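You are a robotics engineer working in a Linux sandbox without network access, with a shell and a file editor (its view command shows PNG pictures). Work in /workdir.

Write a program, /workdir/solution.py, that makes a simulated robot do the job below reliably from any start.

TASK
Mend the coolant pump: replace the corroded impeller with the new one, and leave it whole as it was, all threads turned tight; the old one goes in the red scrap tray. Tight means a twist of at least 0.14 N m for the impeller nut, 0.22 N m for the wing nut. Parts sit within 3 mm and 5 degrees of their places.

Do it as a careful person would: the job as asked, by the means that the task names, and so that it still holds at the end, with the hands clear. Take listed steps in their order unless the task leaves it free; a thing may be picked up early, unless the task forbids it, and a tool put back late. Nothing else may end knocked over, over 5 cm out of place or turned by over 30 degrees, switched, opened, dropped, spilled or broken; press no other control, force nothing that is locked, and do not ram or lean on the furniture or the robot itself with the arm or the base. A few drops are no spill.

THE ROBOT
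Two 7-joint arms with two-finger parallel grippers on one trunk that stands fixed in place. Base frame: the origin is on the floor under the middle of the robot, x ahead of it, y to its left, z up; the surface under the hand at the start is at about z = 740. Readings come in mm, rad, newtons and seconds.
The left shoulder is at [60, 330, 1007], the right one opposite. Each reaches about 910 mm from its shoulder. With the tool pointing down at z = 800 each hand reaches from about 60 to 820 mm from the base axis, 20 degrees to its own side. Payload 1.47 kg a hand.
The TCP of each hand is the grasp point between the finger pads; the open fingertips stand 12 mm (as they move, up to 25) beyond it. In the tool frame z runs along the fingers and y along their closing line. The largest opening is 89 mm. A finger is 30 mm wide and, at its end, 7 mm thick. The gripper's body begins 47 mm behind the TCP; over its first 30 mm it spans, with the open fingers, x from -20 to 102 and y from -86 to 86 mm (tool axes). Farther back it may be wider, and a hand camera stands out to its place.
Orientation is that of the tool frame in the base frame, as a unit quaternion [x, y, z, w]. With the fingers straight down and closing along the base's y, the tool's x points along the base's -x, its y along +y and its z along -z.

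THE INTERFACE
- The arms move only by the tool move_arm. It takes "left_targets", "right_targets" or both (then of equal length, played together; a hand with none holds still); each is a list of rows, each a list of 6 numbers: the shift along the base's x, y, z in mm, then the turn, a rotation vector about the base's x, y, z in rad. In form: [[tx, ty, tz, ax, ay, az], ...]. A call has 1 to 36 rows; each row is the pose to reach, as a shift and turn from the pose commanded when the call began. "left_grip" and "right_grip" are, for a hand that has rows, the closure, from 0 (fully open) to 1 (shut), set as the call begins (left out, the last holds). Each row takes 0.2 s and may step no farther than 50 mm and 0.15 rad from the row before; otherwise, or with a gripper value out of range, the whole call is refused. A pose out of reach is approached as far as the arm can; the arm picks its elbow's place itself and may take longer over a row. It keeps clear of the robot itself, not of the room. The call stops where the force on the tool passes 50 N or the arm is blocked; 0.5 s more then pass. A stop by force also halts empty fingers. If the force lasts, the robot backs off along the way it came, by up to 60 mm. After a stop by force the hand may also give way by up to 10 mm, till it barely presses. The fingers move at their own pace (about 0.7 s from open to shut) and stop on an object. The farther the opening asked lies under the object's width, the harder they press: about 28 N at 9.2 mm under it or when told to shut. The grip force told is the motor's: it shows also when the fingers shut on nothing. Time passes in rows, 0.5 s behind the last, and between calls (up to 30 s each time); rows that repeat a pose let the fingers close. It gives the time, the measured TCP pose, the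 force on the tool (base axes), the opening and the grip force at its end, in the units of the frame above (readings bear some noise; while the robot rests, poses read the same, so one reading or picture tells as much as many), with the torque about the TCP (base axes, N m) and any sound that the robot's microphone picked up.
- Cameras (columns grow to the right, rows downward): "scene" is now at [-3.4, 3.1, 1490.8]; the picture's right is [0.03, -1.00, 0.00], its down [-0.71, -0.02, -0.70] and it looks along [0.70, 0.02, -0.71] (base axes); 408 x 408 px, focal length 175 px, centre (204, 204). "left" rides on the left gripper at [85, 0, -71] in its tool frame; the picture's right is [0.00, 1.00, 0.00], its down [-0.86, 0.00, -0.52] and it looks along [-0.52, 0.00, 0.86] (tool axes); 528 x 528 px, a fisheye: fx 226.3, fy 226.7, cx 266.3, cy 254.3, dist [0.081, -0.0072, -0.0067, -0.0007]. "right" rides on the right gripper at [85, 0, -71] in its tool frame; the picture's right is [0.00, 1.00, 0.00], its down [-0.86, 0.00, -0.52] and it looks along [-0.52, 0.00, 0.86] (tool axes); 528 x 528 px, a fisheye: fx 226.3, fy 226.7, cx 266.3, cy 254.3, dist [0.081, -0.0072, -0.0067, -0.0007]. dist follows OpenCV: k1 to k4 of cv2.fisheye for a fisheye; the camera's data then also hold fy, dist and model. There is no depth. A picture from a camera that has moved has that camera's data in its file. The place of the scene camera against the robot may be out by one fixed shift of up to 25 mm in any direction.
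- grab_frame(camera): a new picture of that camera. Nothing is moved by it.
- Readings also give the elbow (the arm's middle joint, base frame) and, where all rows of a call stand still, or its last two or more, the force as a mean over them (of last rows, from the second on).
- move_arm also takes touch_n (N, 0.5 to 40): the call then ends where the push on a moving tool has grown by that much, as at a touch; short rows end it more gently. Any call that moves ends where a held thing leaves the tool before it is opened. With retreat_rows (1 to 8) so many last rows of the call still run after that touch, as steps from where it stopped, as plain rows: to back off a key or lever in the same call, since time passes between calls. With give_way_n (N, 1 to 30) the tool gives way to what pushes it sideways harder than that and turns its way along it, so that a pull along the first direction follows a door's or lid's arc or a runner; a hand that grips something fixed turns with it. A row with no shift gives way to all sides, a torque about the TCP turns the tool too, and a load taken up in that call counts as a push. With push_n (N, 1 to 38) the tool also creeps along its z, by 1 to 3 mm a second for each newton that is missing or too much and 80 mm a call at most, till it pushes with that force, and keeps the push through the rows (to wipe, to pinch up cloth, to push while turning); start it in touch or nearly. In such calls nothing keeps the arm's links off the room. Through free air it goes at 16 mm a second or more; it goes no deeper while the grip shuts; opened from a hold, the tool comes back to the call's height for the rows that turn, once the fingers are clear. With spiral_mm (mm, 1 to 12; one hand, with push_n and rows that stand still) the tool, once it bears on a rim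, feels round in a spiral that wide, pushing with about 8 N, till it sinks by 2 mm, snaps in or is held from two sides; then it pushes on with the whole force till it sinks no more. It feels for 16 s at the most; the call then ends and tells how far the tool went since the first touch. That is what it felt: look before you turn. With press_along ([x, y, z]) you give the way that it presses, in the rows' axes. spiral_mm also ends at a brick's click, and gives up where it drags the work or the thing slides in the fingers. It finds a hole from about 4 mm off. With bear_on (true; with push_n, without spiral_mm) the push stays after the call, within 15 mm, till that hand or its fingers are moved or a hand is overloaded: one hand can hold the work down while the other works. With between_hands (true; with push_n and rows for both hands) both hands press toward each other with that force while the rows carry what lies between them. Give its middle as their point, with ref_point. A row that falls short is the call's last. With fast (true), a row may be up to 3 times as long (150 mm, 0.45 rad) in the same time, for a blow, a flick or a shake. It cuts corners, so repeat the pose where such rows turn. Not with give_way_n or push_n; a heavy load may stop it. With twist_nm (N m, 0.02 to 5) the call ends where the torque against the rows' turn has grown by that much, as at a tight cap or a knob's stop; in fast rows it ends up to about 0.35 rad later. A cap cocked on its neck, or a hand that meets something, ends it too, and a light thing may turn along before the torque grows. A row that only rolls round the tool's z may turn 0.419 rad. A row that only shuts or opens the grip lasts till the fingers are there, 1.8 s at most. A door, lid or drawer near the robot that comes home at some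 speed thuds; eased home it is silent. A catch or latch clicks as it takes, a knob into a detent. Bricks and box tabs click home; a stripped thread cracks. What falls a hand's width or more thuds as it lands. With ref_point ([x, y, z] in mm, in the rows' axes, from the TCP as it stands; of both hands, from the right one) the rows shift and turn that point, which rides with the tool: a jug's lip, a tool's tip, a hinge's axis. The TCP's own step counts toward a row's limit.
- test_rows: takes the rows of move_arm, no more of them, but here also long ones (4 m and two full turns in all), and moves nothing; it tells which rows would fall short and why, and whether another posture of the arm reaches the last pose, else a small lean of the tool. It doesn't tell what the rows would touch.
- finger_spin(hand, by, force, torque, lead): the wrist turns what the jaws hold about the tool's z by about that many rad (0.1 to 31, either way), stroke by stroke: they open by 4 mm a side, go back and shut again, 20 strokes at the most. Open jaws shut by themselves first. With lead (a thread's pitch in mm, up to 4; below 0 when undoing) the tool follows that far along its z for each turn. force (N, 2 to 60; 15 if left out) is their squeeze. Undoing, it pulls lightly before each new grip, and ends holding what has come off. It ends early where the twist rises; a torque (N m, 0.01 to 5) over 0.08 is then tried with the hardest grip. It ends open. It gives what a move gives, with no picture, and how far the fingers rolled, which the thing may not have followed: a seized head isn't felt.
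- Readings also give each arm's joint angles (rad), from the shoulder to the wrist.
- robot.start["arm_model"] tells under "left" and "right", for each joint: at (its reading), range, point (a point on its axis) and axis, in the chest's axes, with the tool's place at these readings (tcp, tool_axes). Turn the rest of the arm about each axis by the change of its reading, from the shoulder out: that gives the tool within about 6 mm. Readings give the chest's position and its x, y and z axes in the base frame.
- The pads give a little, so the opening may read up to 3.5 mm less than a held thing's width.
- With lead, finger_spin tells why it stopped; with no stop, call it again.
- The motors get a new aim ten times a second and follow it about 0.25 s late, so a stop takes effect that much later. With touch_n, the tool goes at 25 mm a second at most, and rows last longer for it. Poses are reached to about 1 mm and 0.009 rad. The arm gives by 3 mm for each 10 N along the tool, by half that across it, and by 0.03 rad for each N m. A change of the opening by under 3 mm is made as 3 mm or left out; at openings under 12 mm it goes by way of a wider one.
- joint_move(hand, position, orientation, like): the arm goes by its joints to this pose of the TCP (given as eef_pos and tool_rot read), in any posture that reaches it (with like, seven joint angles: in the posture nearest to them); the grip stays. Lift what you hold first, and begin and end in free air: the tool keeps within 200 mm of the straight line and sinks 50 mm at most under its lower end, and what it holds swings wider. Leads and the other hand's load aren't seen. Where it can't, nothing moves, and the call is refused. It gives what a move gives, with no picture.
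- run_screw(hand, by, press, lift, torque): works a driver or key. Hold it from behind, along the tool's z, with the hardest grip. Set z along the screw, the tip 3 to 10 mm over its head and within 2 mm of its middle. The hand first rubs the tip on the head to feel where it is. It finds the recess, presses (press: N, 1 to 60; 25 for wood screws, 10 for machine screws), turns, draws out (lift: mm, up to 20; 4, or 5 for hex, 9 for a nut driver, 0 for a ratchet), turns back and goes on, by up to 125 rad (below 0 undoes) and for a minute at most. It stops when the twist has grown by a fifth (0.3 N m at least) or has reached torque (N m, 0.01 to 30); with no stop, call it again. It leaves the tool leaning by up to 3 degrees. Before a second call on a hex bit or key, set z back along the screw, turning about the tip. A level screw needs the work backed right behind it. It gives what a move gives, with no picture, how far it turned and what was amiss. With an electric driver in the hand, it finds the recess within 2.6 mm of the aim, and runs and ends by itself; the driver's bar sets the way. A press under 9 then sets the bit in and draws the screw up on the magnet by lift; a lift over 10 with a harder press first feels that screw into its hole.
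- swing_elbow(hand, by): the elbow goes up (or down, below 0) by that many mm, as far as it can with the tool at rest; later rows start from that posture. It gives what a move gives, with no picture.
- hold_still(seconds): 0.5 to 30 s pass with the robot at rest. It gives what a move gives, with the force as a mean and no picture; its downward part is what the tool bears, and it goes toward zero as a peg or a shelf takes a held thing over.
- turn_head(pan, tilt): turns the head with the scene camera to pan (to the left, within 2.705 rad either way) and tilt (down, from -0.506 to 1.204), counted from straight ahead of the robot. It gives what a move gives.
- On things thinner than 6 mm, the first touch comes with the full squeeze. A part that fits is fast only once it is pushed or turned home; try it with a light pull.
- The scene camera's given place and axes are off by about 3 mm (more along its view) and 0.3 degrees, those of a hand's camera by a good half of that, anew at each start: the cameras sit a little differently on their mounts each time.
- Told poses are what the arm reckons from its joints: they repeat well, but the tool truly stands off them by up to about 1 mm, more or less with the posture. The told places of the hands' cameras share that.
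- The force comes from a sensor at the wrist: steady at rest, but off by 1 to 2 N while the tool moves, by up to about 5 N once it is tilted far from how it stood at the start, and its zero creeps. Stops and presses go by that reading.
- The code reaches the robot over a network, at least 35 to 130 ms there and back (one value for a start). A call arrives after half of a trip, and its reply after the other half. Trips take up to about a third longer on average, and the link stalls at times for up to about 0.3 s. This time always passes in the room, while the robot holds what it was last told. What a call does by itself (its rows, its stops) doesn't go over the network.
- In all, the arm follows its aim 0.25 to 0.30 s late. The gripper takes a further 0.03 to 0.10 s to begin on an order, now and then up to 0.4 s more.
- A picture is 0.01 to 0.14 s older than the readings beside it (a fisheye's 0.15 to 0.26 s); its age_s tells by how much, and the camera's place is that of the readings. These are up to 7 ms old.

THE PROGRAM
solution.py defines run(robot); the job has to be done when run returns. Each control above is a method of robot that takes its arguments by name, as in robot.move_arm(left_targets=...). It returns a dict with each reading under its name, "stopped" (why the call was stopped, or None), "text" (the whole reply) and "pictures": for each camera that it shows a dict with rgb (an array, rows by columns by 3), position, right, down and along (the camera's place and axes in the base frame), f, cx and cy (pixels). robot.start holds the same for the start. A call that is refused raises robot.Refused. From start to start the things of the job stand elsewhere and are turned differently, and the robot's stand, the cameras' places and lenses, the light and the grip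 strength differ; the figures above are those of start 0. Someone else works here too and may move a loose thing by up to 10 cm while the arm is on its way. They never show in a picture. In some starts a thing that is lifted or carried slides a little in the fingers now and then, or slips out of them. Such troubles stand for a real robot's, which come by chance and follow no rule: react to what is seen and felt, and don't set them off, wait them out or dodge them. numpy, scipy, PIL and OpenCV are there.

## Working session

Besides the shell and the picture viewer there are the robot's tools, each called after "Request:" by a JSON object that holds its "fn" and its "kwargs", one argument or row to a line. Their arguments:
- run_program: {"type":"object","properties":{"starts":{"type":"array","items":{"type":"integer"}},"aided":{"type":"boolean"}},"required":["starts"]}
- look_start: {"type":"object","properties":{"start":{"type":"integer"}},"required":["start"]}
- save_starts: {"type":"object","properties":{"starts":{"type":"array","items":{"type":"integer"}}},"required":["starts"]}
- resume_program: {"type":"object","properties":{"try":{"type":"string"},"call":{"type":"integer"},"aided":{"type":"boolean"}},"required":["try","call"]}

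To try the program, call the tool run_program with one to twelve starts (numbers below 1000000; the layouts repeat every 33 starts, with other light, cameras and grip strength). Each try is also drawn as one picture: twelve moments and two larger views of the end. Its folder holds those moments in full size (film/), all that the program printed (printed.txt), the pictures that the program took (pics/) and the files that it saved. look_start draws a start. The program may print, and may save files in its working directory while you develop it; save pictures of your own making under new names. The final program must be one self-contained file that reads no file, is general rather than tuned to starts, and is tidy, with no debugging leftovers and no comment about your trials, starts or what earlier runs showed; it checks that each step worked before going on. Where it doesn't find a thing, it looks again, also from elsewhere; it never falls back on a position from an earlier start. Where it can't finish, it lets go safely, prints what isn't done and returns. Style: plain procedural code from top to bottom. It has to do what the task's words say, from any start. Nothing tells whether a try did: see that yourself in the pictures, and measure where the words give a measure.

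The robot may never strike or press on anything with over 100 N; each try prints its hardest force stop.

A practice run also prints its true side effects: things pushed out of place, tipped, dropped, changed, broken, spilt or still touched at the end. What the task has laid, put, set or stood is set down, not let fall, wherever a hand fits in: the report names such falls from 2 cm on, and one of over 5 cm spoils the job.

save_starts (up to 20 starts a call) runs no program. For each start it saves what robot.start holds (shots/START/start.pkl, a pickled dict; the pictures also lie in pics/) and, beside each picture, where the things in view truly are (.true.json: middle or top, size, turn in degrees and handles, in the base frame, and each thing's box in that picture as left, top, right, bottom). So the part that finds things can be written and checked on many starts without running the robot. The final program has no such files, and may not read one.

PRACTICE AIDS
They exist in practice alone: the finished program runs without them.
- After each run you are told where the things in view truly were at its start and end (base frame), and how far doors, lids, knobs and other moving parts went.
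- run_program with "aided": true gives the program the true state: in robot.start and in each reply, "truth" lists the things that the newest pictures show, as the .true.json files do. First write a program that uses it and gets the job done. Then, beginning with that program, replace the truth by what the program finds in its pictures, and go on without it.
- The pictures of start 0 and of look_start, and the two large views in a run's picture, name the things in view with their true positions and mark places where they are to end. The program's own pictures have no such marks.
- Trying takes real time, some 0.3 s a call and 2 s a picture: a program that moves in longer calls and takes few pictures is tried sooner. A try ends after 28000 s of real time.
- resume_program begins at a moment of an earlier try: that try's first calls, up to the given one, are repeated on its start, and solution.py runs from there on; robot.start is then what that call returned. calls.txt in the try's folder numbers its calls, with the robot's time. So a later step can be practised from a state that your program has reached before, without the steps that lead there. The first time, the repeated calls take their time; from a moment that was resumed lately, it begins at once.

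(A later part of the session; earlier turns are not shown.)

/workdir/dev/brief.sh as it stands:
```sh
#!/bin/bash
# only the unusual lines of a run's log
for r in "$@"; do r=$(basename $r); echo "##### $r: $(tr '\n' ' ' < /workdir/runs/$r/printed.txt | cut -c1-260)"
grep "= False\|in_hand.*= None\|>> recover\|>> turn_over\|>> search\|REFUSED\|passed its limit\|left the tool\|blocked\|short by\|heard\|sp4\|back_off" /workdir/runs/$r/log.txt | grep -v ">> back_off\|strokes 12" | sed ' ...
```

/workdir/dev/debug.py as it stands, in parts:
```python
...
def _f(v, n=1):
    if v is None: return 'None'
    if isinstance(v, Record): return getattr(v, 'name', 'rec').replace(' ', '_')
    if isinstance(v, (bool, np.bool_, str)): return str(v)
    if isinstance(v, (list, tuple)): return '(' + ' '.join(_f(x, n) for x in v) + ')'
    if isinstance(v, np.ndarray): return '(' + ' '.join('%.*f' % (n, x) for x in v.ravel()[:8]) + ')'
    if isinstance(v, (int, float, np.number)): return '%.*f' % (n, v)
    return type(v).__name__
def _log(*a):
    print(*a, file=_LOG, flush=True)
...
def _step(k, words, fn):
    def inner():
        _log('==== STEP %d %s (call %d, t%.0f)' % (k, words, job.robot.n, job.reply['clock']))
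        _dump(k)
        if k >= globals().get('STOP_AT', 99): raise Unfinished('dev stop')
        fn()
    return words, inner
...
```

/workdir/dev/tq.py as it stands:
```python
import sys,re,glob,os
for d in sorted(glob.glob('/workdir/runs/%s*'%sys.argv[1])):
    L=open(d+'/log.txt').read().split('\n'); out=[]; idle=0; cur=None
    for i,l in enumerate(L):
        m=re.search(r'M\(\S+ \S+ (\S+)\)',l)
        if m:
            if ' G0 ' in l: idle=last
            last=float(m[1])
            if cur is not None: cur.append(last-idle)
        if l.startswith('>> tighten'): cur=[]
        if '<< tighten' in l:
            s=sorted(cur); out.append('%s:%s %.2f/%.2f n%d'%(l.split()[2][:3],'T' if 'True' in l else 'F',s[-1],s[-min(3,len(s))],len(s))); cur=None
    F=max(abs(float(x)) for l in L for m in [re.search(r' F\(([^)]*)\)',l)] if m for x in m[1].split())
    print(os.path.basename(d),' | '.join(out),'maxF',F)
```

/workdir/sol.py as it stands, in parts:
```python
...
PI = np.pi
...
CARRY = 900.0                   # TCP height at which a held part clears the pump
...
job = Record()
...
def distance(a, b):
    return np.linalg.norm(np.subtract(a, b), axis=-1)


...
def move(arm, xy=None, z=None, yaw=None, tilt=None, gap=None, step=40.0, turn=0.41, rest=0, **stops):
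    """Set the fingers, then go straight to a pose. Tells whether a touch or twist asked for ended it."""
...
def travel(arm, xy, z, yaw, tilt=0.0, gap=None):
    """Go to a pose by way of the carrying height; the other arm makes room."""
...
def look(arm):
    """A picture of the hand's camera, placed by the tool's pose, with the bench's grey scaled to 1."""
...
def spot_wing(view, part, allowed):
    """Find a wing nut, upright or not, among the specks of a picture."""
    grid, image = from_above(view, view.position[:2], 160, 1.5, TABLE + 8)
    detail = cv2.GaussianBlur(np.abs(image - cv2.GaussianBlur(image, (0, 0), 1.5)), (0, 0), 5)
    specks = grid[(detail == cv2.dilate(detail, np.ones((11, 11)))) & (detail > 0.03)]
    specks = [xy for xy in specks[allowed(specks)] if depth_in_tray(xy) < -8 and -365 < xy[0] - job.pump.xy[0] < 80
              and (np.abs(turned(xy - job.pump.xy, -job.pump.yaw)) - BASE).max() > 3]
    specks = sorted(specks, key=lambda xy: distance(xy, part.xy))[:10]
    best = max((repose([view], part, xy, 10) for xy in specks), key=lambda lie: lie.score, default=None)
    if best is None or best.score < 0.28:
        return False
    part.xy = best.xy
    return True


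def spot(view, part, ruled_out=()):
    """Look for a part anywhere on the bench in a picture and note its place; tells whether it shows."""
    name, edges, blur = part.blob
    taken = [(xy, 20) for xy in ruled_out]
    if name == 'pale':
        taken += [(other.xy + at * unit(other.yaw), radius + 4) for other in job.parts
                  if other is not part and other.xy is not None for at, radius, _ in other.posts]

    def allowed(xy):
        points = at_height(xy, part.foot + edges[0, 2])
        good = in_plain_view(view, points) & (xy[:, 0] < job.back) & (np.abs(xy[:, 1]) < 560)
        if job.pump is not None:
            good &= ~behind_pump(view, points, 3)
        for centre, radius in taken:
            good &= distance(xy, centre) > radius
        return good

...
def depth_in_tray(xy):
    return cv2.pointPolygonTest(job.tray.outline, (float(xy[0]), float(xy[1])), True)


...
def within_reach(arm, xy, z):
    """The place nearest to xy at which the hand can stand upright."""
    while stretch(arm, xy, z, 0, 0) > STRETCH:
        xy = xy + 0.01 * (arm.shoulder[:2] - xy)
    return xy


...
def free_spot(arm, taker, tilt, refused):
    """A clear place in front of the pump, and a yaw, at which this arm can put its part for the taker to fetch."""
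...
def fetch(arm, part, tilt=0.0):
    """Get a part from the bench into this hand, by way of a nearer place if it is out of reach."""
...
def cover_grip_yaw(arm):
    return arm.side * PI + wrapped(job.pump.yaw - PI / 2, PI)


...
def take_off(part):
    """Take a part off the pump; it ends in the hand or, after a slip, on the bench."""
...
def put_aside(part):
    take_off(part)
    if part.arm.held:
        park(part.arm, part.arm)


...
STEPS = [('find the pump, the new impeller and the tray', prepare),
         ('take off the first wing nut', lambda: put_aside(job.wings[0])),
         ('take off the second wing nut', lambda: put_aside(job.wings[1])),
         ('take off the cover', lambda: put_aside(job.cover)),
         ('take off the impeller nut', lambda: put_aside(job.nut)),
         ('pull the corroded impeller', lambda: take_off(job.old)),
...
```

```bash
cd /workdir && cat > dev/h4.py <<'EOF'

# ---- HARNESS: let parts go over the pump on their usual way, and see where they land
def _spill(part):
    rng = job.rng
    arm = part.arm
    if arm.held is None:
        take_off(part)
    if arm.held is None: return
    xy, _ = free_spot(arm, arm, 0.0, [])
    way = (xy - part.home) / distance(xy, part.home)
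    d = rng.uniform(3, 45 if part in job.wings else 75)
    move(arm, z=CARRY)
    move(arm, part.home + d * way)
    arm.held = None
    move(arm, gap=part.gap, rest=3)
    _log('@@ DROP', part.name, 'd %.0f at' % d, _f(arm.pose[:2] - job.pump.xy))
    seen = set()
    for x, y in ((-170, 0), (-85, 130), (-85, -130), (60, 0)):
        try: travel(arm, within_reach(arm, job.pump.xy + [x, y], 930), 930, arm.side * PI)
        except OutOfReach: continue
        look(arm)
        key = {'cover': 'pump cover'}.get(part.name, 'wing nut' if 'wing' in part.name else part.name)
        for t in job.robot.truth:
            if t['name'] == key and 'centre' in t: seen.add((*np.round(np.array(t['centre']) - np.r_[job.pump.xy, 0]).astype(int).tolist(), t.get('tilt')))
    _log('@@ LANDED', part.name, sorted(seen))
def _first():
    job.rng = np.random.default_rng(int(abs(job.robot.start['left_eef_pos'][0] * 10)))
    _spill(job.wings[0])
def _cover():
    fetch(job.cover.arm, job.cover)
    travel(job.cover.arm, job.pump.xy, CARRY, cover_grip_yaw(job.cover.arm))
    _spill(job.cover)
STEPS[1:] = [_step(1, 'w1', _first), _step(2, 'w2', lambda: _spill(job.wings[1])), _step(3, 'cover', lambda: put_aside(job.cover)),
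             _step(4, 'nut', lambda: _spill(job.nut)), _step(5, 'old', lambda: _spill(job.old)), _step(6, 'cover', _cover)]
EOF
cat sol.py dev/debug.py dev/h4.py > solution.py; python3 -c "import ast;ast.parse(open('/workdir/solution.py').read())"
```

```text
(no output)
```

Request:
{"fn": "run_program", "kwargs": {
  "starts": [343,344,345,346,347,348,349,350,351,352,353,354],
  "aided": true
}}

```text
start 343: the program ran to its end; ended at 516 s after 321 calls; force stops 0; side effects: none; picture: runs/038_start343/film.png
truly, at the start (base frame, mm): new impeller middle [783.0, -113.0, 753.0], turned 46.0 degrees; pump cover middle [635.0, -100.0, 837.0], turned -90.0 degrees; wing nut middle [635.0, -40.0, 836.0], turned -90.0 degrees; wing nut middle [635.0, -160.0, 836.0], turned -90.0 degrees; red scrap tray top [609.0, 26.0, 744.0], turned -171.0 degrees; scrap tray middle [609.0, 26.0, 752.0], turned -171.0 degrees
truly, at the end (base frame, mm): new impeller middle [783.0, -113.0, 753.0], turned 46.0 degrees; pump cover middle [466.0, -163.0, 758.0], turned -45.0 degrees; impeller nut middle [437.0, -89.0, 750.0], turned 54.0 degrees; wing nut middle [407.0, -147.0, 750.0], turned 37.0 degrees; wing nut middle [634.0, -192.0, 748.0], turned -148.0 degrees; corroded impeller middle [617.0, -104.0, 835.0], turned -78.0 degrees; red scrap tray top [609.0, 26.0, 744.0], turned -171.0 degrees
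The pump is mended and the corroded impeller lies in the scrap tray.

start 344: the program ran to its end; ended at 514 s after 362 calls; force stops 0; side effects: none; picture: runs/038_start344/film.png
truly, at the start (base frame, mm): new impeller middle [498.0, 170.0, 753.0], turned 148.0 degrees; pump cover middle [585.0, 100.0, 837.0], turned -90.0 degrees; impeller nut middle [585.0, 100.0, 837.0], turned -90.0 degrees; wing nut middle [585.0, 160.0, 836.0], turned -90.0 degrees; wing nut middle [585.0, 40.0, 836.0], turned -90.0 degrees; red scrap tray top [670.0, 330.0, 744.0], turned -90.0 degrees
truly, at the end (base frame, mm): new impeller middle [499.0, 170.0, 753.0], turned 148.0 degrees; pump cover middle [452.0, 210.0, 765.0], turned -107.0 degrees; impeller nut middle [463.0, 357.0, 750.0], turned -69.0 degrees; wing nut middle [555.0, 345.0, 750.0], turned -170.0 degrees; wing nut middle [464.0, 22.0, 748.0], turned -112.0 degrees; corroded impeller middle [568.0, 121.0, 830.0], turned -134.0 degrees; red scrap tray top [670.0, 330.0, 744.0], turned -90.0 degrees; scrap tray middle [670.0, 330.0, 752.0], turned -90.0 degrees
The cover slipped out of the fingers.
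Stopped: the cover cannot be picked up.
Not done: cover.

start 345: the program ran to its end; ended at 551 s after 349 calls; force stops 0; side effects: cp worn was dropped, not set down; picture: runs/038_start345/film.png
truly, at the start (base frame, mm): new impeller middle [770.0, -76.0, 753.0], turned -56.0 degrees; pump cover middle [635.0, 0.0, 837.0], turned -90.0 degrees; wing nut middle [635.0, 60.0, 836.0], turned -90.0 degrees; wing nut middle [635.0, -60.0, 836.0], turned -90.0 degrees; red scrap tray top [720.0, 230.0, 744.0], turned -90.0 degrees; scrap tray middle [720.0, 230.0, 752.0], turned -90.0 degrees
truly, at the end (base frame, mm): new impeller middle [770.0, -76.0, 753.0], turned -56.0 degrees; pump cover middle [455.0, 136.0, 758.0], turned -90.0 degrees; impeller nut middle [468.0, 4.0, 747.0], turned -100.0 degrees; wing nut middle [627.0, 56.0, 754.0], turned 3.0 degrees; wing nut middle [445.0, 90.0, 757.0], turned -87.0 degrees; corroded impeller middle [553.0, 0.0, 770.0], turned -92.0 degrees; red scrap tray top [720.0, 230.0, 744.0], turned -90.0 degrees
Stopped: the cover cannot be picked up.
Not done: cover.

start 346: the program ran to its end; ended at 509 s after 310 calls; force stops 0; side effects: cp nut on the floor; cp wing on the floor; cp worn was dropped, not set down; picture: runs/038_start346/film.png
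truly, at the start (base frame, mm): new impeller middle [534.0, 74.0, 753.0], turned -143.0 degrees; pump cover middle [585.0, -50.0, 837.0], turned -90.0 degrees; wing nut middle [585.0, 10.0, 836.0], turned -90.0 degrees; wing nut middle [585.0, -110.0, 836.0], turned -90.0 degrees; red scrap tray top [670.0, 180.0, 744.0], turned -90.0 degrees; scrap tray middle [670.0, 180.0, 752.0], turned -90.0 degrees
truly, at the end (base frame, mm): new impeller middle [534.0, 74.0, 753.0], turned -143.0 degrees; pump cover middle [311.0, -152.0, 758.0], turned -82.0 degrees; impeller nut middle [94.0, -327.0, 10.0], turned 132.0 degrees; wing nut middle [-330.0, -590.0, 7.0], turned -78.0 degrees; wing nut middle [571.0, -195.0, 748.0], turned 84.0 degrees; corroded impeller middle [499.0, -64.0, 753.0], turned -108.0 degrees; red scrap tray top [670.0, 180.0, 744.0], turned -90.0 degrees
The pump is mended and the corroded impeller lies in the scrap tray.

start 347: the program ran to its end; ended at 552 s after 346 calls; force stops 0; side effects: none; picture: runs/038_start347/film.png
truly, at the start (base frame, mm): new impeller middle [619.0, -196.0, 753.0], turned -43.0 degrees; pump cover middle [585.0, -50.0, 837.0], turned -90.0 degrees; wing nut middle [585.0, 10.0, 836.0], turned -90.0 degrees; wing nut middle [585.0, -110.0, 836.0], turned -90.0 degrees; red scrap tray top [670.0, 180.0, 744.0], turned -90.0 degrees
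truly, at the end (base frame, mm): new impeller middle [619.0, -196.0, 753.0], turned -43.0 degrees; pump cover middle [405.0, -191.0, 758.0], turned -90.0 degrees; impeller nut middle [511.0, -54.0, 747.0], turned -84.0 degrees; wing nut middle [394.0, -166.0, 757.0], turned -118.0 degrees; wing nut middle [599.0, -133.0, 748.0], turned -64.0 degrees; corroded impeller middle [547.0, -54.0, 832.0], turned -99.0 degrees; red scrap tray top [670.0, 180.0, 744.0], turned -90.0 degrees
Stopped: the cover cannot be picked up.
Not done: cover.

start 348: the program ran to its end; ended at 490 s after 306 calls; force stops 0; side effects: none; picture: runs/038_start348/film.png
truly, at the start (base frame, mm): new impeller middle [631.0, -119.0, 753.0], turned 95.0 degrees; pump cover middle [585.0, 0.0, 837.0], turned -90.0 degrees; wing nut middle [585.0, 60.0, 836.0], turned -90.0 degrees; wing nut middle [585.0, -60.0, 836.0], turned -90.0 degrees; red scrap tray top [670.0, 230.0, 744.0], turned -90.0 degrees; scrap tray middle [670.0, 230.0, 752.0], turned -90.0 degrees
truly, at the end (base frame, mm): 
The pump is mended and the corroded impeller lies in the scrap tray.

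start 349: the program ran to its end; ended at 512 s after 327 calls; force stops 0; side effects: none; picture: runs/038_start349/film.png
truly, at the start (base frame, mm): new impeller middle [515.0, 45.0, 753.0], turned 8.0 degrees; pump cover middle [685.0, 50.0, 837.0], turned -90.0 degrees; wing nut middle [685.0, 110.0, 836.0], turned -90.0 degrees; wing nut middle [685.0, -10.0, 836.0], turned -90.0 degrees; red scrap tray top [770.0, 280.0, 744.0], turned -90.0 degrees
truly, at the end (base frame, mm): new impeller middle [515.0, 45.0, 753.0], turned 8.0 degrees; pump cover middle [540.0, 89.0, 764.0], turned -156.0 degrees; wing nut middle [627.0, 112.0, 748.0], turned -142.0 degrees; wing nut middle [618.0, -98.0, 748.0], turned -47.0 degrees; corroded impeller middle [689.0, 66.0, 849.0], turned -74.0 degrees; red scrap tray top [770.0, 280.0, 744.0], turned -90.0 degrees
The pump is mended and the corroded impeller lies in the scrap tray.

start 350: the program ran to its end; ended at 502 s after 304 calls; force stops 0; side effects: none; picture: runs/038_start350/film.png
truly, at the start (base frame, mm): new impeller middle [468.0, 1.0, 753.0], turned -94.0 degrees; pump cover middle [585.0, 100.0, 837.0], turned -90.0 degrees; impeller nut middle [585.0, 100.0, 837.0], turned -90.0 degrees; wing nut middle [585.0, 160.0, 836.0], turned -90.0 degrees; wing nut middle [585.0, 40.0, 836.0], turned -90.0 degrees; red scrap tray top [670.0, 330.0, 744.0], turned -90.0 degrees
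truly, at the end (base frame, mm): 
The pump is mended and the corroded impeller lies in the scrap tray.

start 351: the program ran to its end; ended at 489 s after 320 calls; force stops 0; side effects: cp worn was dropped, not set down; picture: runs/038_start351/film.png
truly, at the start (base frame, mm): new impeller middle [725.0, -239.0, 753.0], turned 136.0 degrees; pump cover middle [635.0, 0.0, 837.0], turned -90.0 degrees; wing nut middle [635.0, 60.0, 836.0], turned -90.0 degrees; wing nut middle [635.0, -60.0, 836.0], turned -90.0 degrees; red scrap tray top [720.0, 230.0, 744.0], turned -90.0 degrees; scrap tray middle [720.0, 230.0, 752.0], turned -90.0 degrees
truly, at the end (base frame, mm): new impeller middle [725.0, -239.0, 753.0], turned 136.0 degrees; pump cover middle [543.0, -9.0, 780.0], turned -93.0 degrees; impeller nut middle [426.0, 29.0, 750.0], turned 74.0 degrees; wing nut middle [500.0, 133.0, 748.0], turned -125.0 degrees; wing nut middle [537.0, -100.0, 748.0], turned -9.0 degrees; corroded impeller middle [489.0, -11.0, 756.0], turned -91.0 degrees; red scrap tray top [720.0, 230.0, 744.0], turned -90.0 degrees
The pump is mended and the corroded impeller lies in the scrap tray.

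start 352: the program ran to its end; ended at 482 s after 312 calls; force stops 0; side effects: none; picture: runs/038_start352/film.png
truly, at the start (base frame, mm): new impeller middle [557.0, -139.0, 753.0], turned 5.0 degrees; pump cover middle [635.0, -50.0, 837.0], turned -90.0 degrees; wing nut middle [635.0, 10.0, 836.0], turned -90.0 degrees; wing nut middle [635.0, -110.0, 836.0], turned -90.0 degrees; red scrap tray top [605.0, 104.0, 744.0], turned 65.0 degrees; scrap tray middle [605.0, 104.0, 752.0], turned 65.0 degrees
truly, at the end (base frame, mm): new impeller middle [556.0, -140.0, 753.0], turned 6.0 degrees; pump cover middle [513.0, -46.0, 758.0], turned -31.0 degrees; impeller nut middle [797.0, -105.0, 750.0], turned -162.0 degrees; wing nut middle [684.0, 95.0, 748.0], turned -168.0 degrees; wing nut middle [614.0, -224.0, 747.0], turned 152.0 degrees; corroded impeller middle [625.0, -79.0, 830.0], turned -10.0 degrees; red scrap tray top [605.0, 104.0, 744.0], turned 65.0 degrees
The pump is mended and the corroded impeller lies in the scrap tray.

start 353: the program ran to its end; ended at 511 s after 311 calls; force stops 0; side effects: none; picture: runs/038_start353/film.png
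truly, at the start (base frame, mm): new impeller middle [448.0, -62.0, 753.0], turned -163.0 degrees; pump cover middle [585.0, -50.0, 837.0], turned -90.0 degrees; impeller nut middle [585.0, -50.0, 837.0], turned -90.0 degrees; wing nut middle [585.0, 10.0, 836.0], turned -90.0 degrees; wing nut middle [585.0, -110.0, 836.0], turned -90.0 degrees; red scrap tray top [616.0, 94.0, 744.0], turned -178.0 degrees; scrap tray middle [616.0, 94.0, 752.0], turned -178.0 degrees
truly, at the end (base frame, mm): new impeller middle [448.0, -62.0, 753.0], turned -163.0 degrees; pump cover middle [471.0, -206.0, 758.0], turned 41.0 degrees; impeller nut middle [790.0, -67.0, 750.0], turned -25.0 degrees; wing nut middle [510.0, -64.0, 748.0], turned 0.0 degrees; wing nut middle [625.0, -163.0, 748.0], turned 73.0 degrees; corroded impeller middle [576.0, -77.0, 834.0], turned -89.0 degrees; red scrap tray top [616.0, 94.0, 744.0], turned -178.0 degrees
The pump is mended and the corroded impeller lies in the scrap tray.

start 354: the program ran to its end; ended at 417 s after 245 calls; force stops 0; side effects: none; picture: runs/038_start354/film.png
truly, at the start (base frame, mm): new impeller middle [614.0, -97.0, 753.0], turned -65.0 degrees; pump cover middle [635.0, 50.0, 837.0], turned -90.0 degrees; wing nut middle [635.0, 110.0, 836.0], turned -90.0 degrees; wing nut middle [635.0, -10.0, 836.0], turned -90.0 degrees; red scrap tray top [720.0, 280.0, 744.0], turned -90.0 degrees
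truly, at the end (base frame, mm): new impeller middle [614.0, -97.0, 753.0], turned -65.0 degrees; pump cover middle [455.0, 190.0, 758.0], turned -90.0 degrees; impeller nut middle [613.0, 56.0, 821.0], turned -119.0 degrees; wing nut middle [611.0, 254.0, 748.0], turned 91.0 degrees; wing nut middle [425.0, 164.0, 757.0], turned -104.0 degrees; corroded impeller middle [635.0, 50.0, 818.0], turned -90.0 degrees; red scrap tray top [720.0, 280.0, 744.0], turned -90.0 degrees
Stopped: the corroded impeller is not between the fingers.
Not done: old; cover.
```

```bash
cd /workdir && for r in runs/038_*; do echo $r; grep "@@" $r/log.txt | paste - - | sed 's/@@ DROP //; s/@@ LANDED [a-z ]*//' | cut -c1-170; done
```

```text
runs/038_start343
first wing nut d 22 at (-14.6 44.1)	[(-14, 45, 836, 0), (0, -60, 836, 0)]
second wing nut d 18 at (-16.4 -66.9)	[(-14, 45, 836, 0), (-1, -92, 748, 90)]
impeller nut d 64 at (-63.6 -4.9)	[(-198, 11, 750, 90)]
corroded impeller d 7 at (-7.3 0.6)	[(-18, -3, 835, 62)]
cover d 56 at (-44.1 -33.9)	[(-169, -63, 758, 180)]
runs/038_start344
first wing nut d 34 at (-30.7 74.0)	[(-30, 245, 750, 0), (0, -60, 836, 0)]
second wing nut d 5 at (-3.0 -56.2)	[(-121, -78, 748, 90), (-30, 245, 750, 0)]
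impeller nut d 59 at (-52.1 28.4)	[(-122, 257, 750, 90)]
corroded impeller d 8 at (-6.7 5.0)	[(-17, 21, 830, 99)]
runs/038_start345
first wing nut d 21 at (-19.4 68.7)	[(-8, 57, 754, 90), (0, -59, 836, 0)]
second wing nut d 17 at (-11.3 -47.3)	[(-11, -42, 836, 0), (-8, 57, 754, 90)]
impeller nut d 70 at (-69.8 6.0)	[(-167, 5, 747, 180)]
corroded impeller d 22 at (-22.1 0.2)	[(-82, 1, 770, 53)]
runs/038_start346
first wing nut d 26 at (-17.5 41.1)	[(-2, 41, 834, 90), (0, -59, 836, 0)]
second wing nut d 36 at (-33.0 -74.1)	[(-14, -144, 748, 90), (-2, 41, 834, 90)]
impeller nut d 10 at (-10.5 -0.5)	[(-491, -276, 10, 90)]
corroded impeller d 40 at (-40.3 0.3)	[(-86, -13, 753, 0)]
cover d 47 at (-36.8 -28.3)	[(-274, -101, 758, 0)]
runs/038_start347
first wing nut d 26 at (-17.1 41.3)	[(-5, 34, 836, 0), (0, -60, 836, 0)]
second wing nut d 18 at (-16.2 -67.0)	[(-5, 34, 836, 0), (14, -83, 748, 90)]
impeller nut d 57 at (-57.1 -4.5)	[(-74, -4, 747, 180)]
corroded impeller d 37 at (-37.4 0.3)	[(-38, -4, 832, 0)]
runs/038_start348
first wing nut d 28 at (-25.5 71.7)	[(-23, 159, 750, 180), (0, -60, 836, 0)]
second wing nut d 35 at (-23.2 -33.9)	[(-24, -32, 836, 0), (-23, 159, 750, 180)]
impeller nut d 54 at (-54.1 4.9)	[(-84, -26, 747, 180)]
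corroded impeller d 11 at (-10.8 0.4)	[(-25, 5, 830, 100)]
cover d 40 at (-31.8 25.0)	[]
runs/038_start349
second wing nut d 16 at (-15.0 -66.6)	[(-67, -148, 748, 90), (0, 60, 836, 0)]
first wing nut d 18 at (-16.4 67.5)	[(-67, -148, 748, 90), (-62, 61, 748, 90)]
impeller nut d 37 at (-15.7 34.0)	[(-16, 35, 826, 0)]
corroded impeller d 16 at (-7.2 14.4)	[(-10, 18, 848, 6)]
cover d 42 at (-33.3 26.1)	[(-145, 39, 764, 130), (-145, 40, 765, 130)]
runs/038_start350
first wing nut d 7 at (-6.1 62.9)	[(-40, 72, 753, 48), (0, -60, 836, 0)]
second wing nut d 12 at (-8.4 -50.5)	[(-40, 72, 753, 48), (-15, -50, 836, 0)]
impeller nut d 60 at (-59.6 5.1)	[]
corroded impeller d 5 at (-4.5 0.2)	[]
cover d 13 at (-10.5 8.4)	[]
runs/038_start351
first wing nut d 19 at (-17.7 68.2)	[(-136, 133, 748, 90), (0, -60, 836, 0)]
second wing nut d 16 at (-10.5 -47.9)	[(-136, 133, 748, 90), (-98, -100, 748, 90)]
impeller nut d 37 at (-36.6 3.4)	[(-209, 29, 750, 90)]
corroded impeller d 12 at (-12.3 0.4)	[(-138, -8, 756, 140)]
cover d 42 at (-33.6 26.4)	[(-92, -9, 780, 38)]
runs/038_start352
first wing nut d 4 at (-2.4 57.7)	[(0, -59, 836, 0), (49, 146, 748, 90)]
second wing nut d 36 at (-33.2 -74.4)	[(-21, -173, 747, 121), (49, 146, 748, 90)]
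impeller nut d 18 at (-8.3 -16.0)	[(162, -54, 750, 90)]
corroded impeller d 3 at (-1.3 -2.8)	[(-13, -26, 830, 100)]
cover d 15 at (-12.6 -7.5)	[(-124, 1, 761, 169), (-122, 5, 758, 180)]
runs/038_start353
first wing nut d 36 at (-24.1 33.4)	[(-23, 34, 836, 0), (0, -60, 836, 0)]
second wing nut d 19 at (-17.5 -67.7)	[(-23, 34, 836, 0), (40, -113, 748, 90)]
impeller nut d 44 at (-15.1 -40.9)	[(205, -17, 750, 90)]
corroded impeller d 41 at (-11.1 -39.9)	[(-9, -27, 834, 15)]
cover d 54 at (-44.3 -30.8)	[(-114, -156, 758, 0)]
runs/038_start354
first wing nut d 31 at (-28.4 73.0)	[(-24, 204, 748, 90), (0, -60, 836, 0)]
second wing nut d 45 at (-29.9 -26.3)	[(-30, -26, 836, 0), (-24, 204, 748, 90)]
impeller nut d 29 at (-29.1 2.9)	[(-22, 6, 821, 137)]
```

```bash
cd /workdir && python3 - <<'EOF'
s = open('sol.py').read()
def rep(a, b, n=1):
    global s
    assert s.count(a) == n, (s.count(a), a)
    s = s.replace(a, b)
rep("depth_in_tray(xy) < -8 and -365 < xy[0] - job.pump.xy[0] < 80\n", "depth_in_tray(xy) < -8 and xy[0] > job.pump.xy[0] - 365\n")
rep("""    taken = [(xy, 20) for xy in ruled_out]
""", """    taken, back = [(xy, 20) for xy in ruled_out], job.back - 120 * (part.solids is not None)
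""")
rep("(xy[:, 0] < job.back) & (np.abs", "(xy[:, 0] < back) & (np.abs")
open('sol.py', 'w').write(s)
EOF
cat sol.py dev/debug.py > solution.py; python3 -c "import ast;ast.parse(open('/workdir/solution.py').read())"
```

```text
(no output)
```

Request:
{"fn": "run_program", "kwargs": {
  "starts": [355,356,357,358,359,360,361,362,376,377,378,379],
  "aided": true
}}

```text
start 355: the program ran to its end; ended at 868 s after 512 calls; force stops 0; side effects: none; picture: runs/039_start355/film.png
truly, at the start (base frame, mm): new impeller middle [610.0, 201.0, 753.0], turned -157.0 degrees; pump cover middle [635.0, 100.0, 837.0], turned -90.0 degrees; wing nut middle [635.0, 160.0, 836.0], turned -90.0 degrees; wing nut middle [635.0, 40.0, 836.0], turned -90.0 degrees; red scrap tray top [720.0, 330.0, 744.0], turned -90.0 degrees; scrap tray middle [720.0, 330.0, 752.0], turned -90.0 degrees
truly, at the end (base frame, mm): pump cover middle [636.0, 100.0, 837.0], turned -90.0 degrees; impeller nut middle [635.0, 100.0, 837.0], turned 88.0 degrees; wing nut middle [635.0, 160.0, 836.0], turned 93.0 degrees; wing nut middle [635.0, 40.0, 836.0], turned 99.0 degrees; corroded impeller middle [721.0, 330.0, 757.0], turned -94.0 degrees; red scrap tray top [720.0, 330.0, 744.0], turned -90.0 degrees
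The pump is mended and the corroded impeller lies in the scrap tray.

start 356: the program ran to its end; ended at 961 s after 550 calls; force stops 0; side effects: none; picture: runs/039_start356/film.png
truly, at the start (base frame, mm): new impeller middle [737.0, -19.0, 753.0], turned 29.0 degrees; pump cover middle [635.0, -100.0, 837.0], turned -90.0 degrees; wing nut middle [635.0, -40.0, 836.0], turned -90.0 degrees; wing nut middle [635.0, -160.0, 836.0], turned -90.0 degrees; red scrap tray top [720.0, 130.0, 744.0], turned -90.0 degrees; scrap tray middle [720.0, 130.0, 752.0], turned -90.0 degrees
truly, at the end (base frame, mm): pump cover middle [635.0, -99.0, 837.0], turned -90.0 degrees; impeller nut middle [635.0, -100.0, 837.0], turned 166.0 degrees; wing nut middle [635.0, -40.0, 836.0], turned 93.0 degrees; wing nut middle [635.0, -160.0, 836.0], turned 103.0 degrees; corroded impeller middle [723.0, 131.0, 757.0], turned -131.0 degrees; red scrap tray top [720.0, 130.0, 744.0], turned -90.0 degrees
The pump is mended and the corroded impeller lies in the scrap tray.

start 357: the program ran to its end; ended at 939 s after 565 calls; force stops 0; side effects: none; picture: runs/039_start357/film.png
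truly, at the start (base frame, mm): new impeller middle [625.0, -176.0, 753.0], turned -65.0 degrees; pump cover middle [635.0, 100.0, 837.0], turned -90.0 degrees; wing nut middle [635.0, 160.0, 836.0], turned -90.0 degrees; wing nut middle [635.0, 40.0, 836.0], turned -90.0 degrees; red scrap tray top [625.0, 250.0, 744.0], turned -4.0 degrees; scrap tray middle [625.0, 250.0, 752.0], turned -4.0 degrees
truly, at the end (base frame, mm): pump cover middle [634.0, 100.0, 837.0], turned -90.0 degrees; impeller nut middle [635.0, 100.0, 837.0], turned 171.0 degrees; wing nut middle [635.0, 160.0, 836.0], turned 102.0 degrees; wing nut middle [635.0, 40.0, 836.0], turned 97.0 degrees; corroded impeller middle [628.0, 247.0, 757.0], turned 33.0 degrees; red scrap tray top [625.0, 250.0, 744.0], turned -5.0 degrees; scrap tray middle [625.0, 250.0, 752.0], turned -5.0 degrees
The pump is mended and the corroded impeller lies in the scrap tray.

start 358: the program ran to its end; ended at 963 s after 569 calls; force stops 0; side effects: none; picture: runs/039_start358/film.png
truly, at the start (base frame, mm): new impeller middle [674.0, 0.0, 753.0], turned 177.0 degrees; pump cover middle [585.0, -50.0, 837.0], turned -90.0 degrees; wing nut middle [585.0, 10.0, 836.0], turned -90.0 degrees; wing nut middle [585.0, -110.0, 836.0], turned -90.0 degrees; red scrap tray top [670.0, 180.0, 744.0], turned -90.0 degrees
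truly, at the end (base frame, mm): pump cover middle [584.0, -50.0, 837.0], turned -90.0 degrees; impeller nut middle [585.0, -50.0, 837.0], turned 162.0 degrees; wing nut middle [585.0, 10.0, 836.0], turned 95.0 degrees; wing nut middle [585.0, -110.0, 836.0], turned 101.0 degrees; corroded impeller middle [670.0, 182.0, 757.0], turned -131.0 degrees; red scrap tray top [670.0, 180.0, 744.0], turned -90.0 degrees
The pump is mended and the corroded impeller lies in the scrap tray.

start 359: the program ran to its end; ended at 883 s after 535 calls; force stops 0; side effects: none; picture: runs/039_start359/film.png
truly, at the start (base frame, mm): new impeller middle [670.0, -5.0, 753.0], turned -136.0 degrees; pump cover middle [585.0, 100.0, 837.0], turned -90.0 degrees; wing nut middle [585.0, 160.0, 836.0], turned -90.0 degrees; wing nut middle [585.0, 40.0, 836.0], turned -90.0 degrees; red scrap tray top [670.0, 330.0, 744.0], turned -90.0 degrees; scrap tray middle [670.0, 330.0, 752.0], turned -90.0 degrees
truly, at the end (base frame, mm): pump cover middle [586.0, 101.0, 837.0], turned -90.0 degrees; impeller nut middle [585.0, 100.0, 837.0], turned 80.0 degrees; wing nut middle [585.0, 160.0, 836.0], turned 92.0 degrees; wing nut middle [585.0, 40.0, 836.0], turned 86.0 degrees; corroded impeller middle [675.0, 328.0, 757.0], turned -94.0 degrees; red scrap tray top [670.0, 330.0, 744.0], turned -90.0 degrees; scrap tray middle [670.0, 330.0, 752.0], turned -90.0 degrees
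The pump is mended and the corroded impeller lies in the scrap tray.

start 360: the program ran to its end; ended at 957 s after 579 calls; force stops 0; side effects: none; picture: runs/039_start360/film.png
truly, at the start (base frame, mm): new impeller middle [677.0, 103.0, 753.0], turned -166.0 degrees; pump cover middle [585.0, 50.0, 837.0], turned -90.0 degrees; wing nut middle [585.0, 110.0, 836.0], turned -90.0 degrees; wing nut middle [585.0, -10.0, 836.0], turned -90.0 degrees; red scrap tray top [670.0, 280.0, 744.0], turned -90.0 degrees; scrap tray middle [670.0, 280.0, 752.0], turned -90.0 degrees
truly, at the end (base frame, mm): pump cover middle [585.0, 50.0, 837.0], turned -90.0 degrees; impeller nut middle [585.0, 50.0, 837.0], turned -65.0 degrees; wing nut middle [585.0, 110.0, 836.0], turned -82.0 degrees; wing nut middle [585.0, -10.0, 836.0], turned 99.0 degrees; corroded impeller middle [671.0, 286.0, 757.0], turned -98.0 degrees; red scrap tray top [670.0, 280.0, 744.0], turned -90.0 degrees
The impeller nut slipped out of the fingers.
The first wing nut slipped out of the fingers.
The pump is mended and the corroded impeller lies in the scrap tray.

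start 361: the program ran to its end; ended at 1044 s after 606 calls; force stops 0; side effects: none; picture: runs/039_start361/film.png
truly, at the start (base frame, mm): new impeller middle [745.0, -231.0, 753.0], turned -11.0 degrees; pump cover middle [635.0, 50.0, 837.0], turned -90.0 degrees; wing nut middle [635.0, 110.0, 836.0], turned -90.0 degrees; wing nut middle [635.0, -10.0, 836.0], turned -90.0 degrees; red scrap tray top [720.0, 280.0, 744.0], turned -90.0 degrees
truly, at the end (base frame, mm): pump cover middle [635.0, 51.0, 837.0], turned -90.0 degrees; impeller nut middle [635.0, 50.0, 837.0], turned 174.0 degrees; wing nut middle [635.0, 110.0, 836.0], turned -57.0 degrees; wing nut middle [635.0, -10.0, 836.0], turned 89.0 degrees; corroded impeller middle [723.0, 282.0, 757.0], turned -94.0 degrees; red scrap tray top [720.0, 280.0, 744.0], turned -90.0 degrees
The first wing nut slipped out of the fingers.
The second wing nut slipped out of the fingers.
The pump is mended and the corroded impeller lies in the scrap tray.

start 362: the program ran to its end; ended at 915 s after 513 calls; force stops 0; side effects: none; picture: runs/039_start362/film.png
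truly, at the start (base frame, mm): new impeller middle [560.0, -133.0, 753.0], turned -114.0 degrees; pump cover middle [585.0, 0.0, 837.0], turned -90.0 degrees; impeller nut middle [585.0, 0.0, 837.0], turned -90.0 degrees; wing nut middle [585.0, 60.0, 836.0], turned -90.0 degrees; wing nut middle [585.0, -60.0, 836.0], turned -90.0 degrees; red scrap tray top [559.0, 150.0, 744.0], turned 91.0 degrees; scrap tray middle [559.0, 150.0, 752.0], turned 91.0 degrees
truly, at the end (base frame, mm): pump cover middle [586.0, 0.0, 837.0], turned -90.0 degrees; impeller nut middle [585.0, 0.0, 837.0], turned 174.0 degrees; wing nut middle [585.0, 60.0, 836.0], turned 94.0 degrees; wing nut middle [585.0, -60.0, 836.0], turned 100.0 degrees; corroded impeller middle [563.0, 148.0, 757.0], turned 48.0 degrees; red scrap tray top [559.0, 150.0, 744.0], turned 91.0 degrees; scrap tray middle [559.0, 150.0, 752.0], turned 91.0 degrees
The pump is mended and the corroded impeller lies in the scrap tray.

start 376: the program ran to its end; ended at 932 s after 555 calls; force stops 0; side effects: none; picture: runs/039_start376/film.png
truly, at the start (base frame, mm): new impeller middle [783.0, -113.0, 753.0], turned 46.0 degrees; pump cover middle [635.0, -100.0, 837.0], turned -90.0 degrees; impeller nut middle [635.0, -100.0, 837.0], turned -90.0 degrees; wing nut middle [635.0, -40.0, 836.0], turned -90.0 degrees; wing nut middle [635.0, -160.0, 836.0], turned -90.0 degrees; red scrap tray top [609.0, 26.0, 744.0], turned -171.0 degrees; scrap tray middle [609.0, 26.0, 752.0], turned -171.0 degrees
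truly, at the end (base frame, mm): new impeller middle [635.0, -100.0, 818.0], turned -77.0 degrees; pump cover middle [635.0, -99.0, 837.0], turned -90.0 degrees; impeller nut middle [635.0, -100.0, 837.0], turned 124.0 degrees; wing nut middle [635.0, -40.0, 836.0], turned 96.0 degrees; wing nut middle [635.0, -160.0, 836.0], turned 102.0 degrees; corroded impeller middle [615.0, 25.0, 757.0], turned 63.0 degrees; red scrap tray top [609.0, 26.0, 744.0], turned -171.0 degrees
The impeller nut slipped out of the fingers.
The pump is mended and the corroded impeller lies in the scrap tray.

start 377: the program ran to its end; ended at 874 s after 508 calls; force stops 0; side effects: none; picture: runs/039_start377/film.png
truly, at the start (base frame, mm): new impeller middle [498.0, 170.0, 753.0], turned 148.0 degrees; pump cover middle [585.0, 100.0, 837.0], turned -90.0 degrees; wing nut middle [585.0, 160.0, 836.0], turned -90.0 degrees; wing nut middle [585.0, 40.0, 836.0], turned -90.0 degrees; red scrap tray top [670.0, 330.0, 744.0], turned -90.0 degrees
truly, at the end (base frame, mm): pump cover middle [586.0, 100.0, 837.0], turned -90.0 degrees; impeller nut middle [585.0, 100.0, 837.0], turned 167.0 degrees; wing nut middle [585.0, 160.0, 836.0], turned 98.0 degrees; wing nut middle [585.0, 40.0, 836.0], turned 100.0 degrees; corroded impeller middle [670.0, 328.0, 757.0], turned -93.0 degrees; red scrap tray top [670.0, 330.0, 744.0], turned -90.0 degrees; scrap tray middle [670.0, 330.0, 752.0], turned -90.0 degrees
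The pump is mended and the corroded impeller lies in the scrap tray.

start 378: the program ran to its end; ended at 945 s after 532 calls; force stops 0; side effects: none; picture: runs/039_start378/film.png
truly, at the start (base frame, mm): new impeller middle [770.0, -75.0, 753.0], turned -56.0 degrees; pump cover middle [635.0, 0.0, 837.0], turned -90.0 degrees; wing nut middle [635.0, 60.0, 836.0], turned -90.0 degrees; wing nut middle [635.0, -60.0, 836.0], turned -90.0 degrees; red scrap tray top [720.0, 230.0, 744.0], turned -90.0 degrees; scrap tray middle [720.0, 230.0, 752.0], turned -90.0 degrees
truly, at the end (base frame, mm): pump cover middle [636.0, 1.0, 837.0], turned -90.0 degrees; impeller nut middle [635.0, 0.0, 837.0], turned 157.0 degrees; wing nut middle [635.0, 60.0, 836.0], turned 96.0 degrees; wing nut middle [635.0, -60.0, 836.0], turned 101.0 degrees; corroded impeller middle [719.0, 227.0, 757.0], turned -94.0 degrees; red scrap tray top [720.0, 230.0, 744.0], turned -90.0 degrees
The pump is mended and the corroded impeller lies in the scrap tray.

start 379: the program ran to its end; ended at 1063 s after 671 calls; force stops 0; side effects: none; picture: runs/039_start379/film.png
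truly, at the start (base frame, mm): new impeller middle [534.0, 74.0, 753.0], turned -143.0 degrees; pump cover middle [585.0, -50.0, 837.0], turned -90.0 degrees; impeller nut middle [585.0, -50.0, 837.0], turned -90.0 degrees; wing nut middle [585.0, 10.0, 836.0], turned -90.0 degrees; wing nut middle [585.0, -110.0, 836.0], turned -90.0 degrees; red scrap tray top [670.0, 180.0, 744.0], turned -90.0 degrees; scrap tray middle [670.0, 180.0, 752.0], turned -90.0 degrees
truly, at the end (base frame, mm): pump cover middle [586.0, -50.0, 837.0], turned -90.0 degrees; impeller nut middle [585.0, -50.0, 837.0], turned -172.0 degrees; wing nut middle [585.0, 10.0, 836.0], turned -75.0 degrees; wing nut middle [585.0, -110.0, 836.0], turned 98.0 degrees; corroded impeller middle [671.0, 182.0, 757.0], turned -131.0 degrees; red scrap tray top [670.0, 180.0, 744.0], turned -90.0 degrees
The first wing nut slipped out of the fingers.
The pump is mended and the corroded impeller lies in the scrap tray.
```

```bash
cd /workdir; cp sol.py dev/sol_v6.py; N=12 dev/brief.sh runs/039_*; python3 dev/tq.py 039
```

```text
##### 039_start355: The pump is mended and the corroded impeller lies in the scrap tray. 
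##### 039_start356: The pump is mended and the corroded impeller lies in the scrap tray. 
##### 039_start357: The pump is mended and the corroded impeller lies in the scrap tray. 
#383 t650 l n3 pu9 sp4 p(635.0 100.2 855.5) y-3.12 l0.022 STOP:stopped in row 3 (left hand): it sank and bears again, or is the left tool went since the first touch: [-1.4, 0.2, -0.5]
  << inspect(first_wing_nut) = False (454.9 239.7) T(378 232 750) y-83.0 t0 T(635 40 836) y97.0 t0
>> search (first_wing_nut ())
##### 039_start358: The pump is mended and the corroded impeller lies in the scrap tray. 
  << screw_on(right impeller_nut) = False 
#407 t692 r n3 pu9 sp4 p(584.4 -50.3 856.5) y-3.14 l0.023 STOP:stopped in row 3 (right hand): it sank and bears again, or i the right tool went since the first touch: [-1.5, -0.7, -0.6]
##### 039_start359: The pump is mended and the corroded impeller lies in the scrap tray. 
  << spot(new_impeller) = False None T(670 -5 753) y-136.0 t0
>> search (new_impeller)
  << spot(new_impeller) = False None T(670 -5 753) y-136.0 t0
#373 t619 l n3 pu9 sp4 p(583.8 100.6 853.7) y-3.12 l0.016 STOP:stopped in row 3 (left hand): it sank and bears again, or is the left tool went since the first touch: [-1.0, -0.3, -13.3]
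##### 039_start360: The impeller nut slipped out of the fingers. The first wing nut slipped out of the fingers. The pump is mended and the corroded impeller lies in the scrap tray. 
#282 t508 l n8 p(551.3 67.7 899.6) y-1.57 l0.000 STOP:stopped in row 8 (left hand): the held thing left the tool;  heard: thud
>> recover (left impeller_nut)
>> search (impeller_nut ())
#478 t806 l n8 p(406.0 190.0 901.4) y-1.57 l0.003 STOP:stopped in row 8 (left hand): the held thing left the tool;  heard: thud
>> recover (left first_wing_nut)
>> search (first_wing_nut ())
##### 039_start361: The first wing nut slipped out of the fingers. The second wing nut slipped out of the fingers. The pump is mended and the corroded impeller lies in the scrap tray. 
#72 t130 l n1 p(454.4 188.8 899.8) y-1.52 l0.002 STOP:stopped in row 1 (left hand): the held thing left the tool;  heard: thud
>> recover (left first_wing_nut)
>> search (first_wing_nut ())
#392 t698 l n3 pu9 sp4 p(633.6 50.2 855.4) y3.13 l0.035  the left tool went since the first touch: [-1.8, 0.3, -2.1]
#408 t721 l n8 p(574.4 110.7 900.3) y-1.57 l0.003 STOP:stopped in row 5 (left hand): the held thing left the tool;  heard: thud
>> recover (left second_wing_nut)
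>> search (second_wing_nut ())
  << screw_on(left first_wing_nut) = False 
##### 039_start362: The pump is mended and the corroded impeller lies in the scrap tray. 
##### 039_start376: The impeller nut slipped out of the fingers. The pump is mended and the corroded impeller lies in the scrap tray. 
#204 t385 r n6 to4 p(415.7 -319.9 789.9) y-1.53 l0.002 STOP:stopped in row 6 (right hand): the held thing left the tool; 
>> recover (right impeller_nut)
>> search (impeller_nut ())
#395 t664 r n3 pu9 sp4 p(635.4 -99.1 857.2) y-3.14 l0.006 STOP:stopped in row 3 (right hand): it sank and bears again, or i the right tool went since the first touch: [-1.1, 0.4, -12.5]
##### 039_start377: The pump is mended and the corroded impeller lies in the scrap tray. 
##### 039_start378: The pump is mended and the corroded impeller lies in the scrap tray. 
##### 039_start379: The first wing nut slipped out of the fingers. The pump is mended and the corroded impeller lies in the scrap tray. 
  << inspect(impeller_nut) = False (377.0 -261.3) T(447 -224 747) y-99.0 t0
>> search (impeller_nut ())
  << screw_on(right impeller_nut) = False 
  << in_hand(right) = None T(585 -49 880) y6.0 t0
  << offer(right impeller_nut) = False 
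  << in_hand(right) = None T(585 -50 879) y6.0 t1
  << offer(right impeller_nut) = False 
#565 t905 r n7 p(476.1 -109.9 898.5) y-1.58 l0.004 STOP:stopped in row 3 (right hand): the held thing left the tool; heard: thud
>> recover (right first_wing_nut)
>> search (first_wing_nut ())
039_start355 imp:T 0.20/0.19 n10 | sec:T 0.47/0.28 n12 | fir:T 0.39/0.32 n14 maxF 8.4
039_start356 imp:T 0.22/0.17 n10 | sec:T 0.37/0.26 n10 | fir:T 0.39/0.29 n16 maxF 7.7
039_start357 imp:T 0.21/0.19 n10 | sec:T 0.42/0.28 n13 | fir:T 0.38/0.23 n10 maxF 8.8
039_start358 imp:T 0.21/0.17 n10 | sec:T 0.45/0.25 n12 | fir:T 0.39/0.26 n14 maxF 8.4
039_start359 imp:T 0.23/0.19 n10 | sec:T 0.42/0.36 n16 | fir:T 0.39/0.25 n15 maxF 8.6
039_start360 imp:T 0.19/0.17 n10 | sec:T 0.43/0.28 n12 | fir:T 0.38/0.28 n12 maxF 8.6
039_start361 imp:T 0.21/0.17 n10 | sec:T 0.43/0.29 n15 | fir:T 0.45/0.28 n6 maxF 9.6
039_start362 imp:T 0.23/0.16 n10 | sec:T 0.46/0.29 n11 | fir:T 0.43/0.25 n15 maxF 9.9
039_start376 imp:T 0.23/0.20 n10 | sec:T 0.43/0.24 n11 | fir:T 0.43/0.22 n14 maxF 8.0
039_start377 imp:T 0.21/0.18 n10 | sec:T 0.39/0.31 n12 | fir:T 0.38/0.25 n11 maxF 8.8
039_start378 imp:T 0.21/0.20 n10 | sec:T 0.37/0.26 n12 | fir:T 0.40/0.24 n14 maxF 8.3
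039_start379 imp:T 0.23/0.20 n12 | sec:T 0.47/0.30 n15 | fir:T 0.47/0.27 n10 maxF 7.9
```

```bash
cd /workdir && grep -B6 -A26 ">> recover" runs/038_start344/log.txt | grep -v "<< match\|test_rows ok" | sed 's/ F(.*j7[-0-9.]*//' | cut -c1-170; echo ......; awk '/STEP 6/{f=1} f' runs/038_start344/log.txt | grep -v "test_rows ok" | sed 's/ F(.*j7[-0-9.]*//' | cut -c1-170 | head -40
```

```text
>> park (left left)
  << free_spot(left left) = ((385.12 259.73) 3.14) 
>> set_down (left (385.1 259.7) 740.0 3.1 0.0)
#162 t274 l n1 p(585.3 99.6 899.4) y-3.14 l0.003  
#163 t276 l n7 p(405.7 243.3 899.8) y-3.14 l0.003 STOP:stopped in row 7 (left hand): the held thing left the tool;  
>> recover (left cover)
#164 t277 l n1 G56 p(405.6 243.5 899.8) y-3.14 l0.003  
>> find (cover)
>> search (cover ())
#166 t278 l n3 p(320.0 243.5 948.5) y-3.14 l0.004  
#167 t279 l n2 p(320.4 243.4 949.1) y-3.14 l0.003  
#168 pic left
  << cover_plate() = None 
  << spot(cover) = False (405.7 243.3) T(453 210 765) y-107.0 t10
#170 t281 l n4 p(320.5 373.8 949.1) y-3.14 l0.006  
#171 t282 l n2 p(320.5 373.7 949.1) y-3.14 l0.003  
#172 pic left
  << cover_plate() = (455.655 207.137 -1.869) 
  << spot(cover) = True (452.8 207.3) T(453 210 765) y-107.0 t10
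  << search(cover) = None 
  << find(cover) = None 
  << recover(left cover) = None 
  << park(left left) = None 
......
==== STEP 6 cover (call 274, t441)
>> fetch (left cover)
#276 t442 l n2 G56 p(329.8 380.2 1030.1) y2.84 l0.000  
#277 t444 l n7 p(453.4 206.9 899.3) y2.84 l0.006  
#278 t446 l n3 p(453.2 207.2 822.7) y2.84 l0.002  
#279 pic left
  << match() = ((447.17 212.33 -1.87) 0.52) pale
  << measure(cover) = (447.79 213.08 -1.87) 
  << match() = ((447.79 213.08 -2.33) 0.14) pale
  << match() = ((445.79 214.08 -2.30) 0.11) pale
  << cover_plate() = (442.682 215.749 -2.317) 
  << inspect(cover) = True (447.8 213.1) T(452 210 765) y-107.0 t10
#281 t447 l n2 p(452.8 207.3 900.0) y2.84 l0.000  
#282 t448 l n2 G56 p(448.3 213.0 899.8) y2.84 l0.002  
#283 t449 l n2 p(448.3 213.2 899.7) y2.39 l0.002  
#284 t450 l n3 p(447.8 213.5 823.2) y2.40 l0.002  
#285 pic left
  << match() = ((447.46 213.41 -2.32) 0.51) pale
  << measure(cover) = (447.49 213.68 -2.32) 
  << match() = ((447.49 213.68 -2.91) 0.11) pale
  << match() = ((445.83 212.02 -2.86) 0.11) pale
  << cover_plate() = (443.061 212.683 -2.870) 
  << inspect(cover) = True (447.5 213.7) T(452 210 765) y-107.0 t10
#287 t451 l n2 p(447.6 212.9 899.5) y2.40 l0.000  
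#288 t452 l n3 G56 p(447.5 213.7 900.4) y1.84 l0.000  
#289 t453 l n3 p(447.5 213.5 822.9) y1.84 l0.002  
#290 pic left
  << match() = ((449.83 215.02 -2.87) 0.58) pale
  << measure(cover) = (449.94 214.96 -2.87) 
  << match() = ((449.94 214.96 -3.99) 0.15) pale
  << match() = ((448.60 215.63 -3.99) 0.27) pale
  << cover_plate() = (448.610 215.425 -3.988) 
  << inspect(cover) = True (449.9 215.0) T(452 210 765) y-107.0 t10
>> find (cover ())
>> search (cover ())
#292 t454 l n2 p(447.7 213.6 899.7) y1.85 l0.003  
#293 t456 l n3 p(364.6 214.9 950.3) y1.85 l0.003  
#294 t457 l n4 p(365.1 214.7 950.4) y-3.14 l0.003  
#295 t458 l n2 p(365.4 215.1 950.3) y3.14 l0.003  
#296 pic left
```

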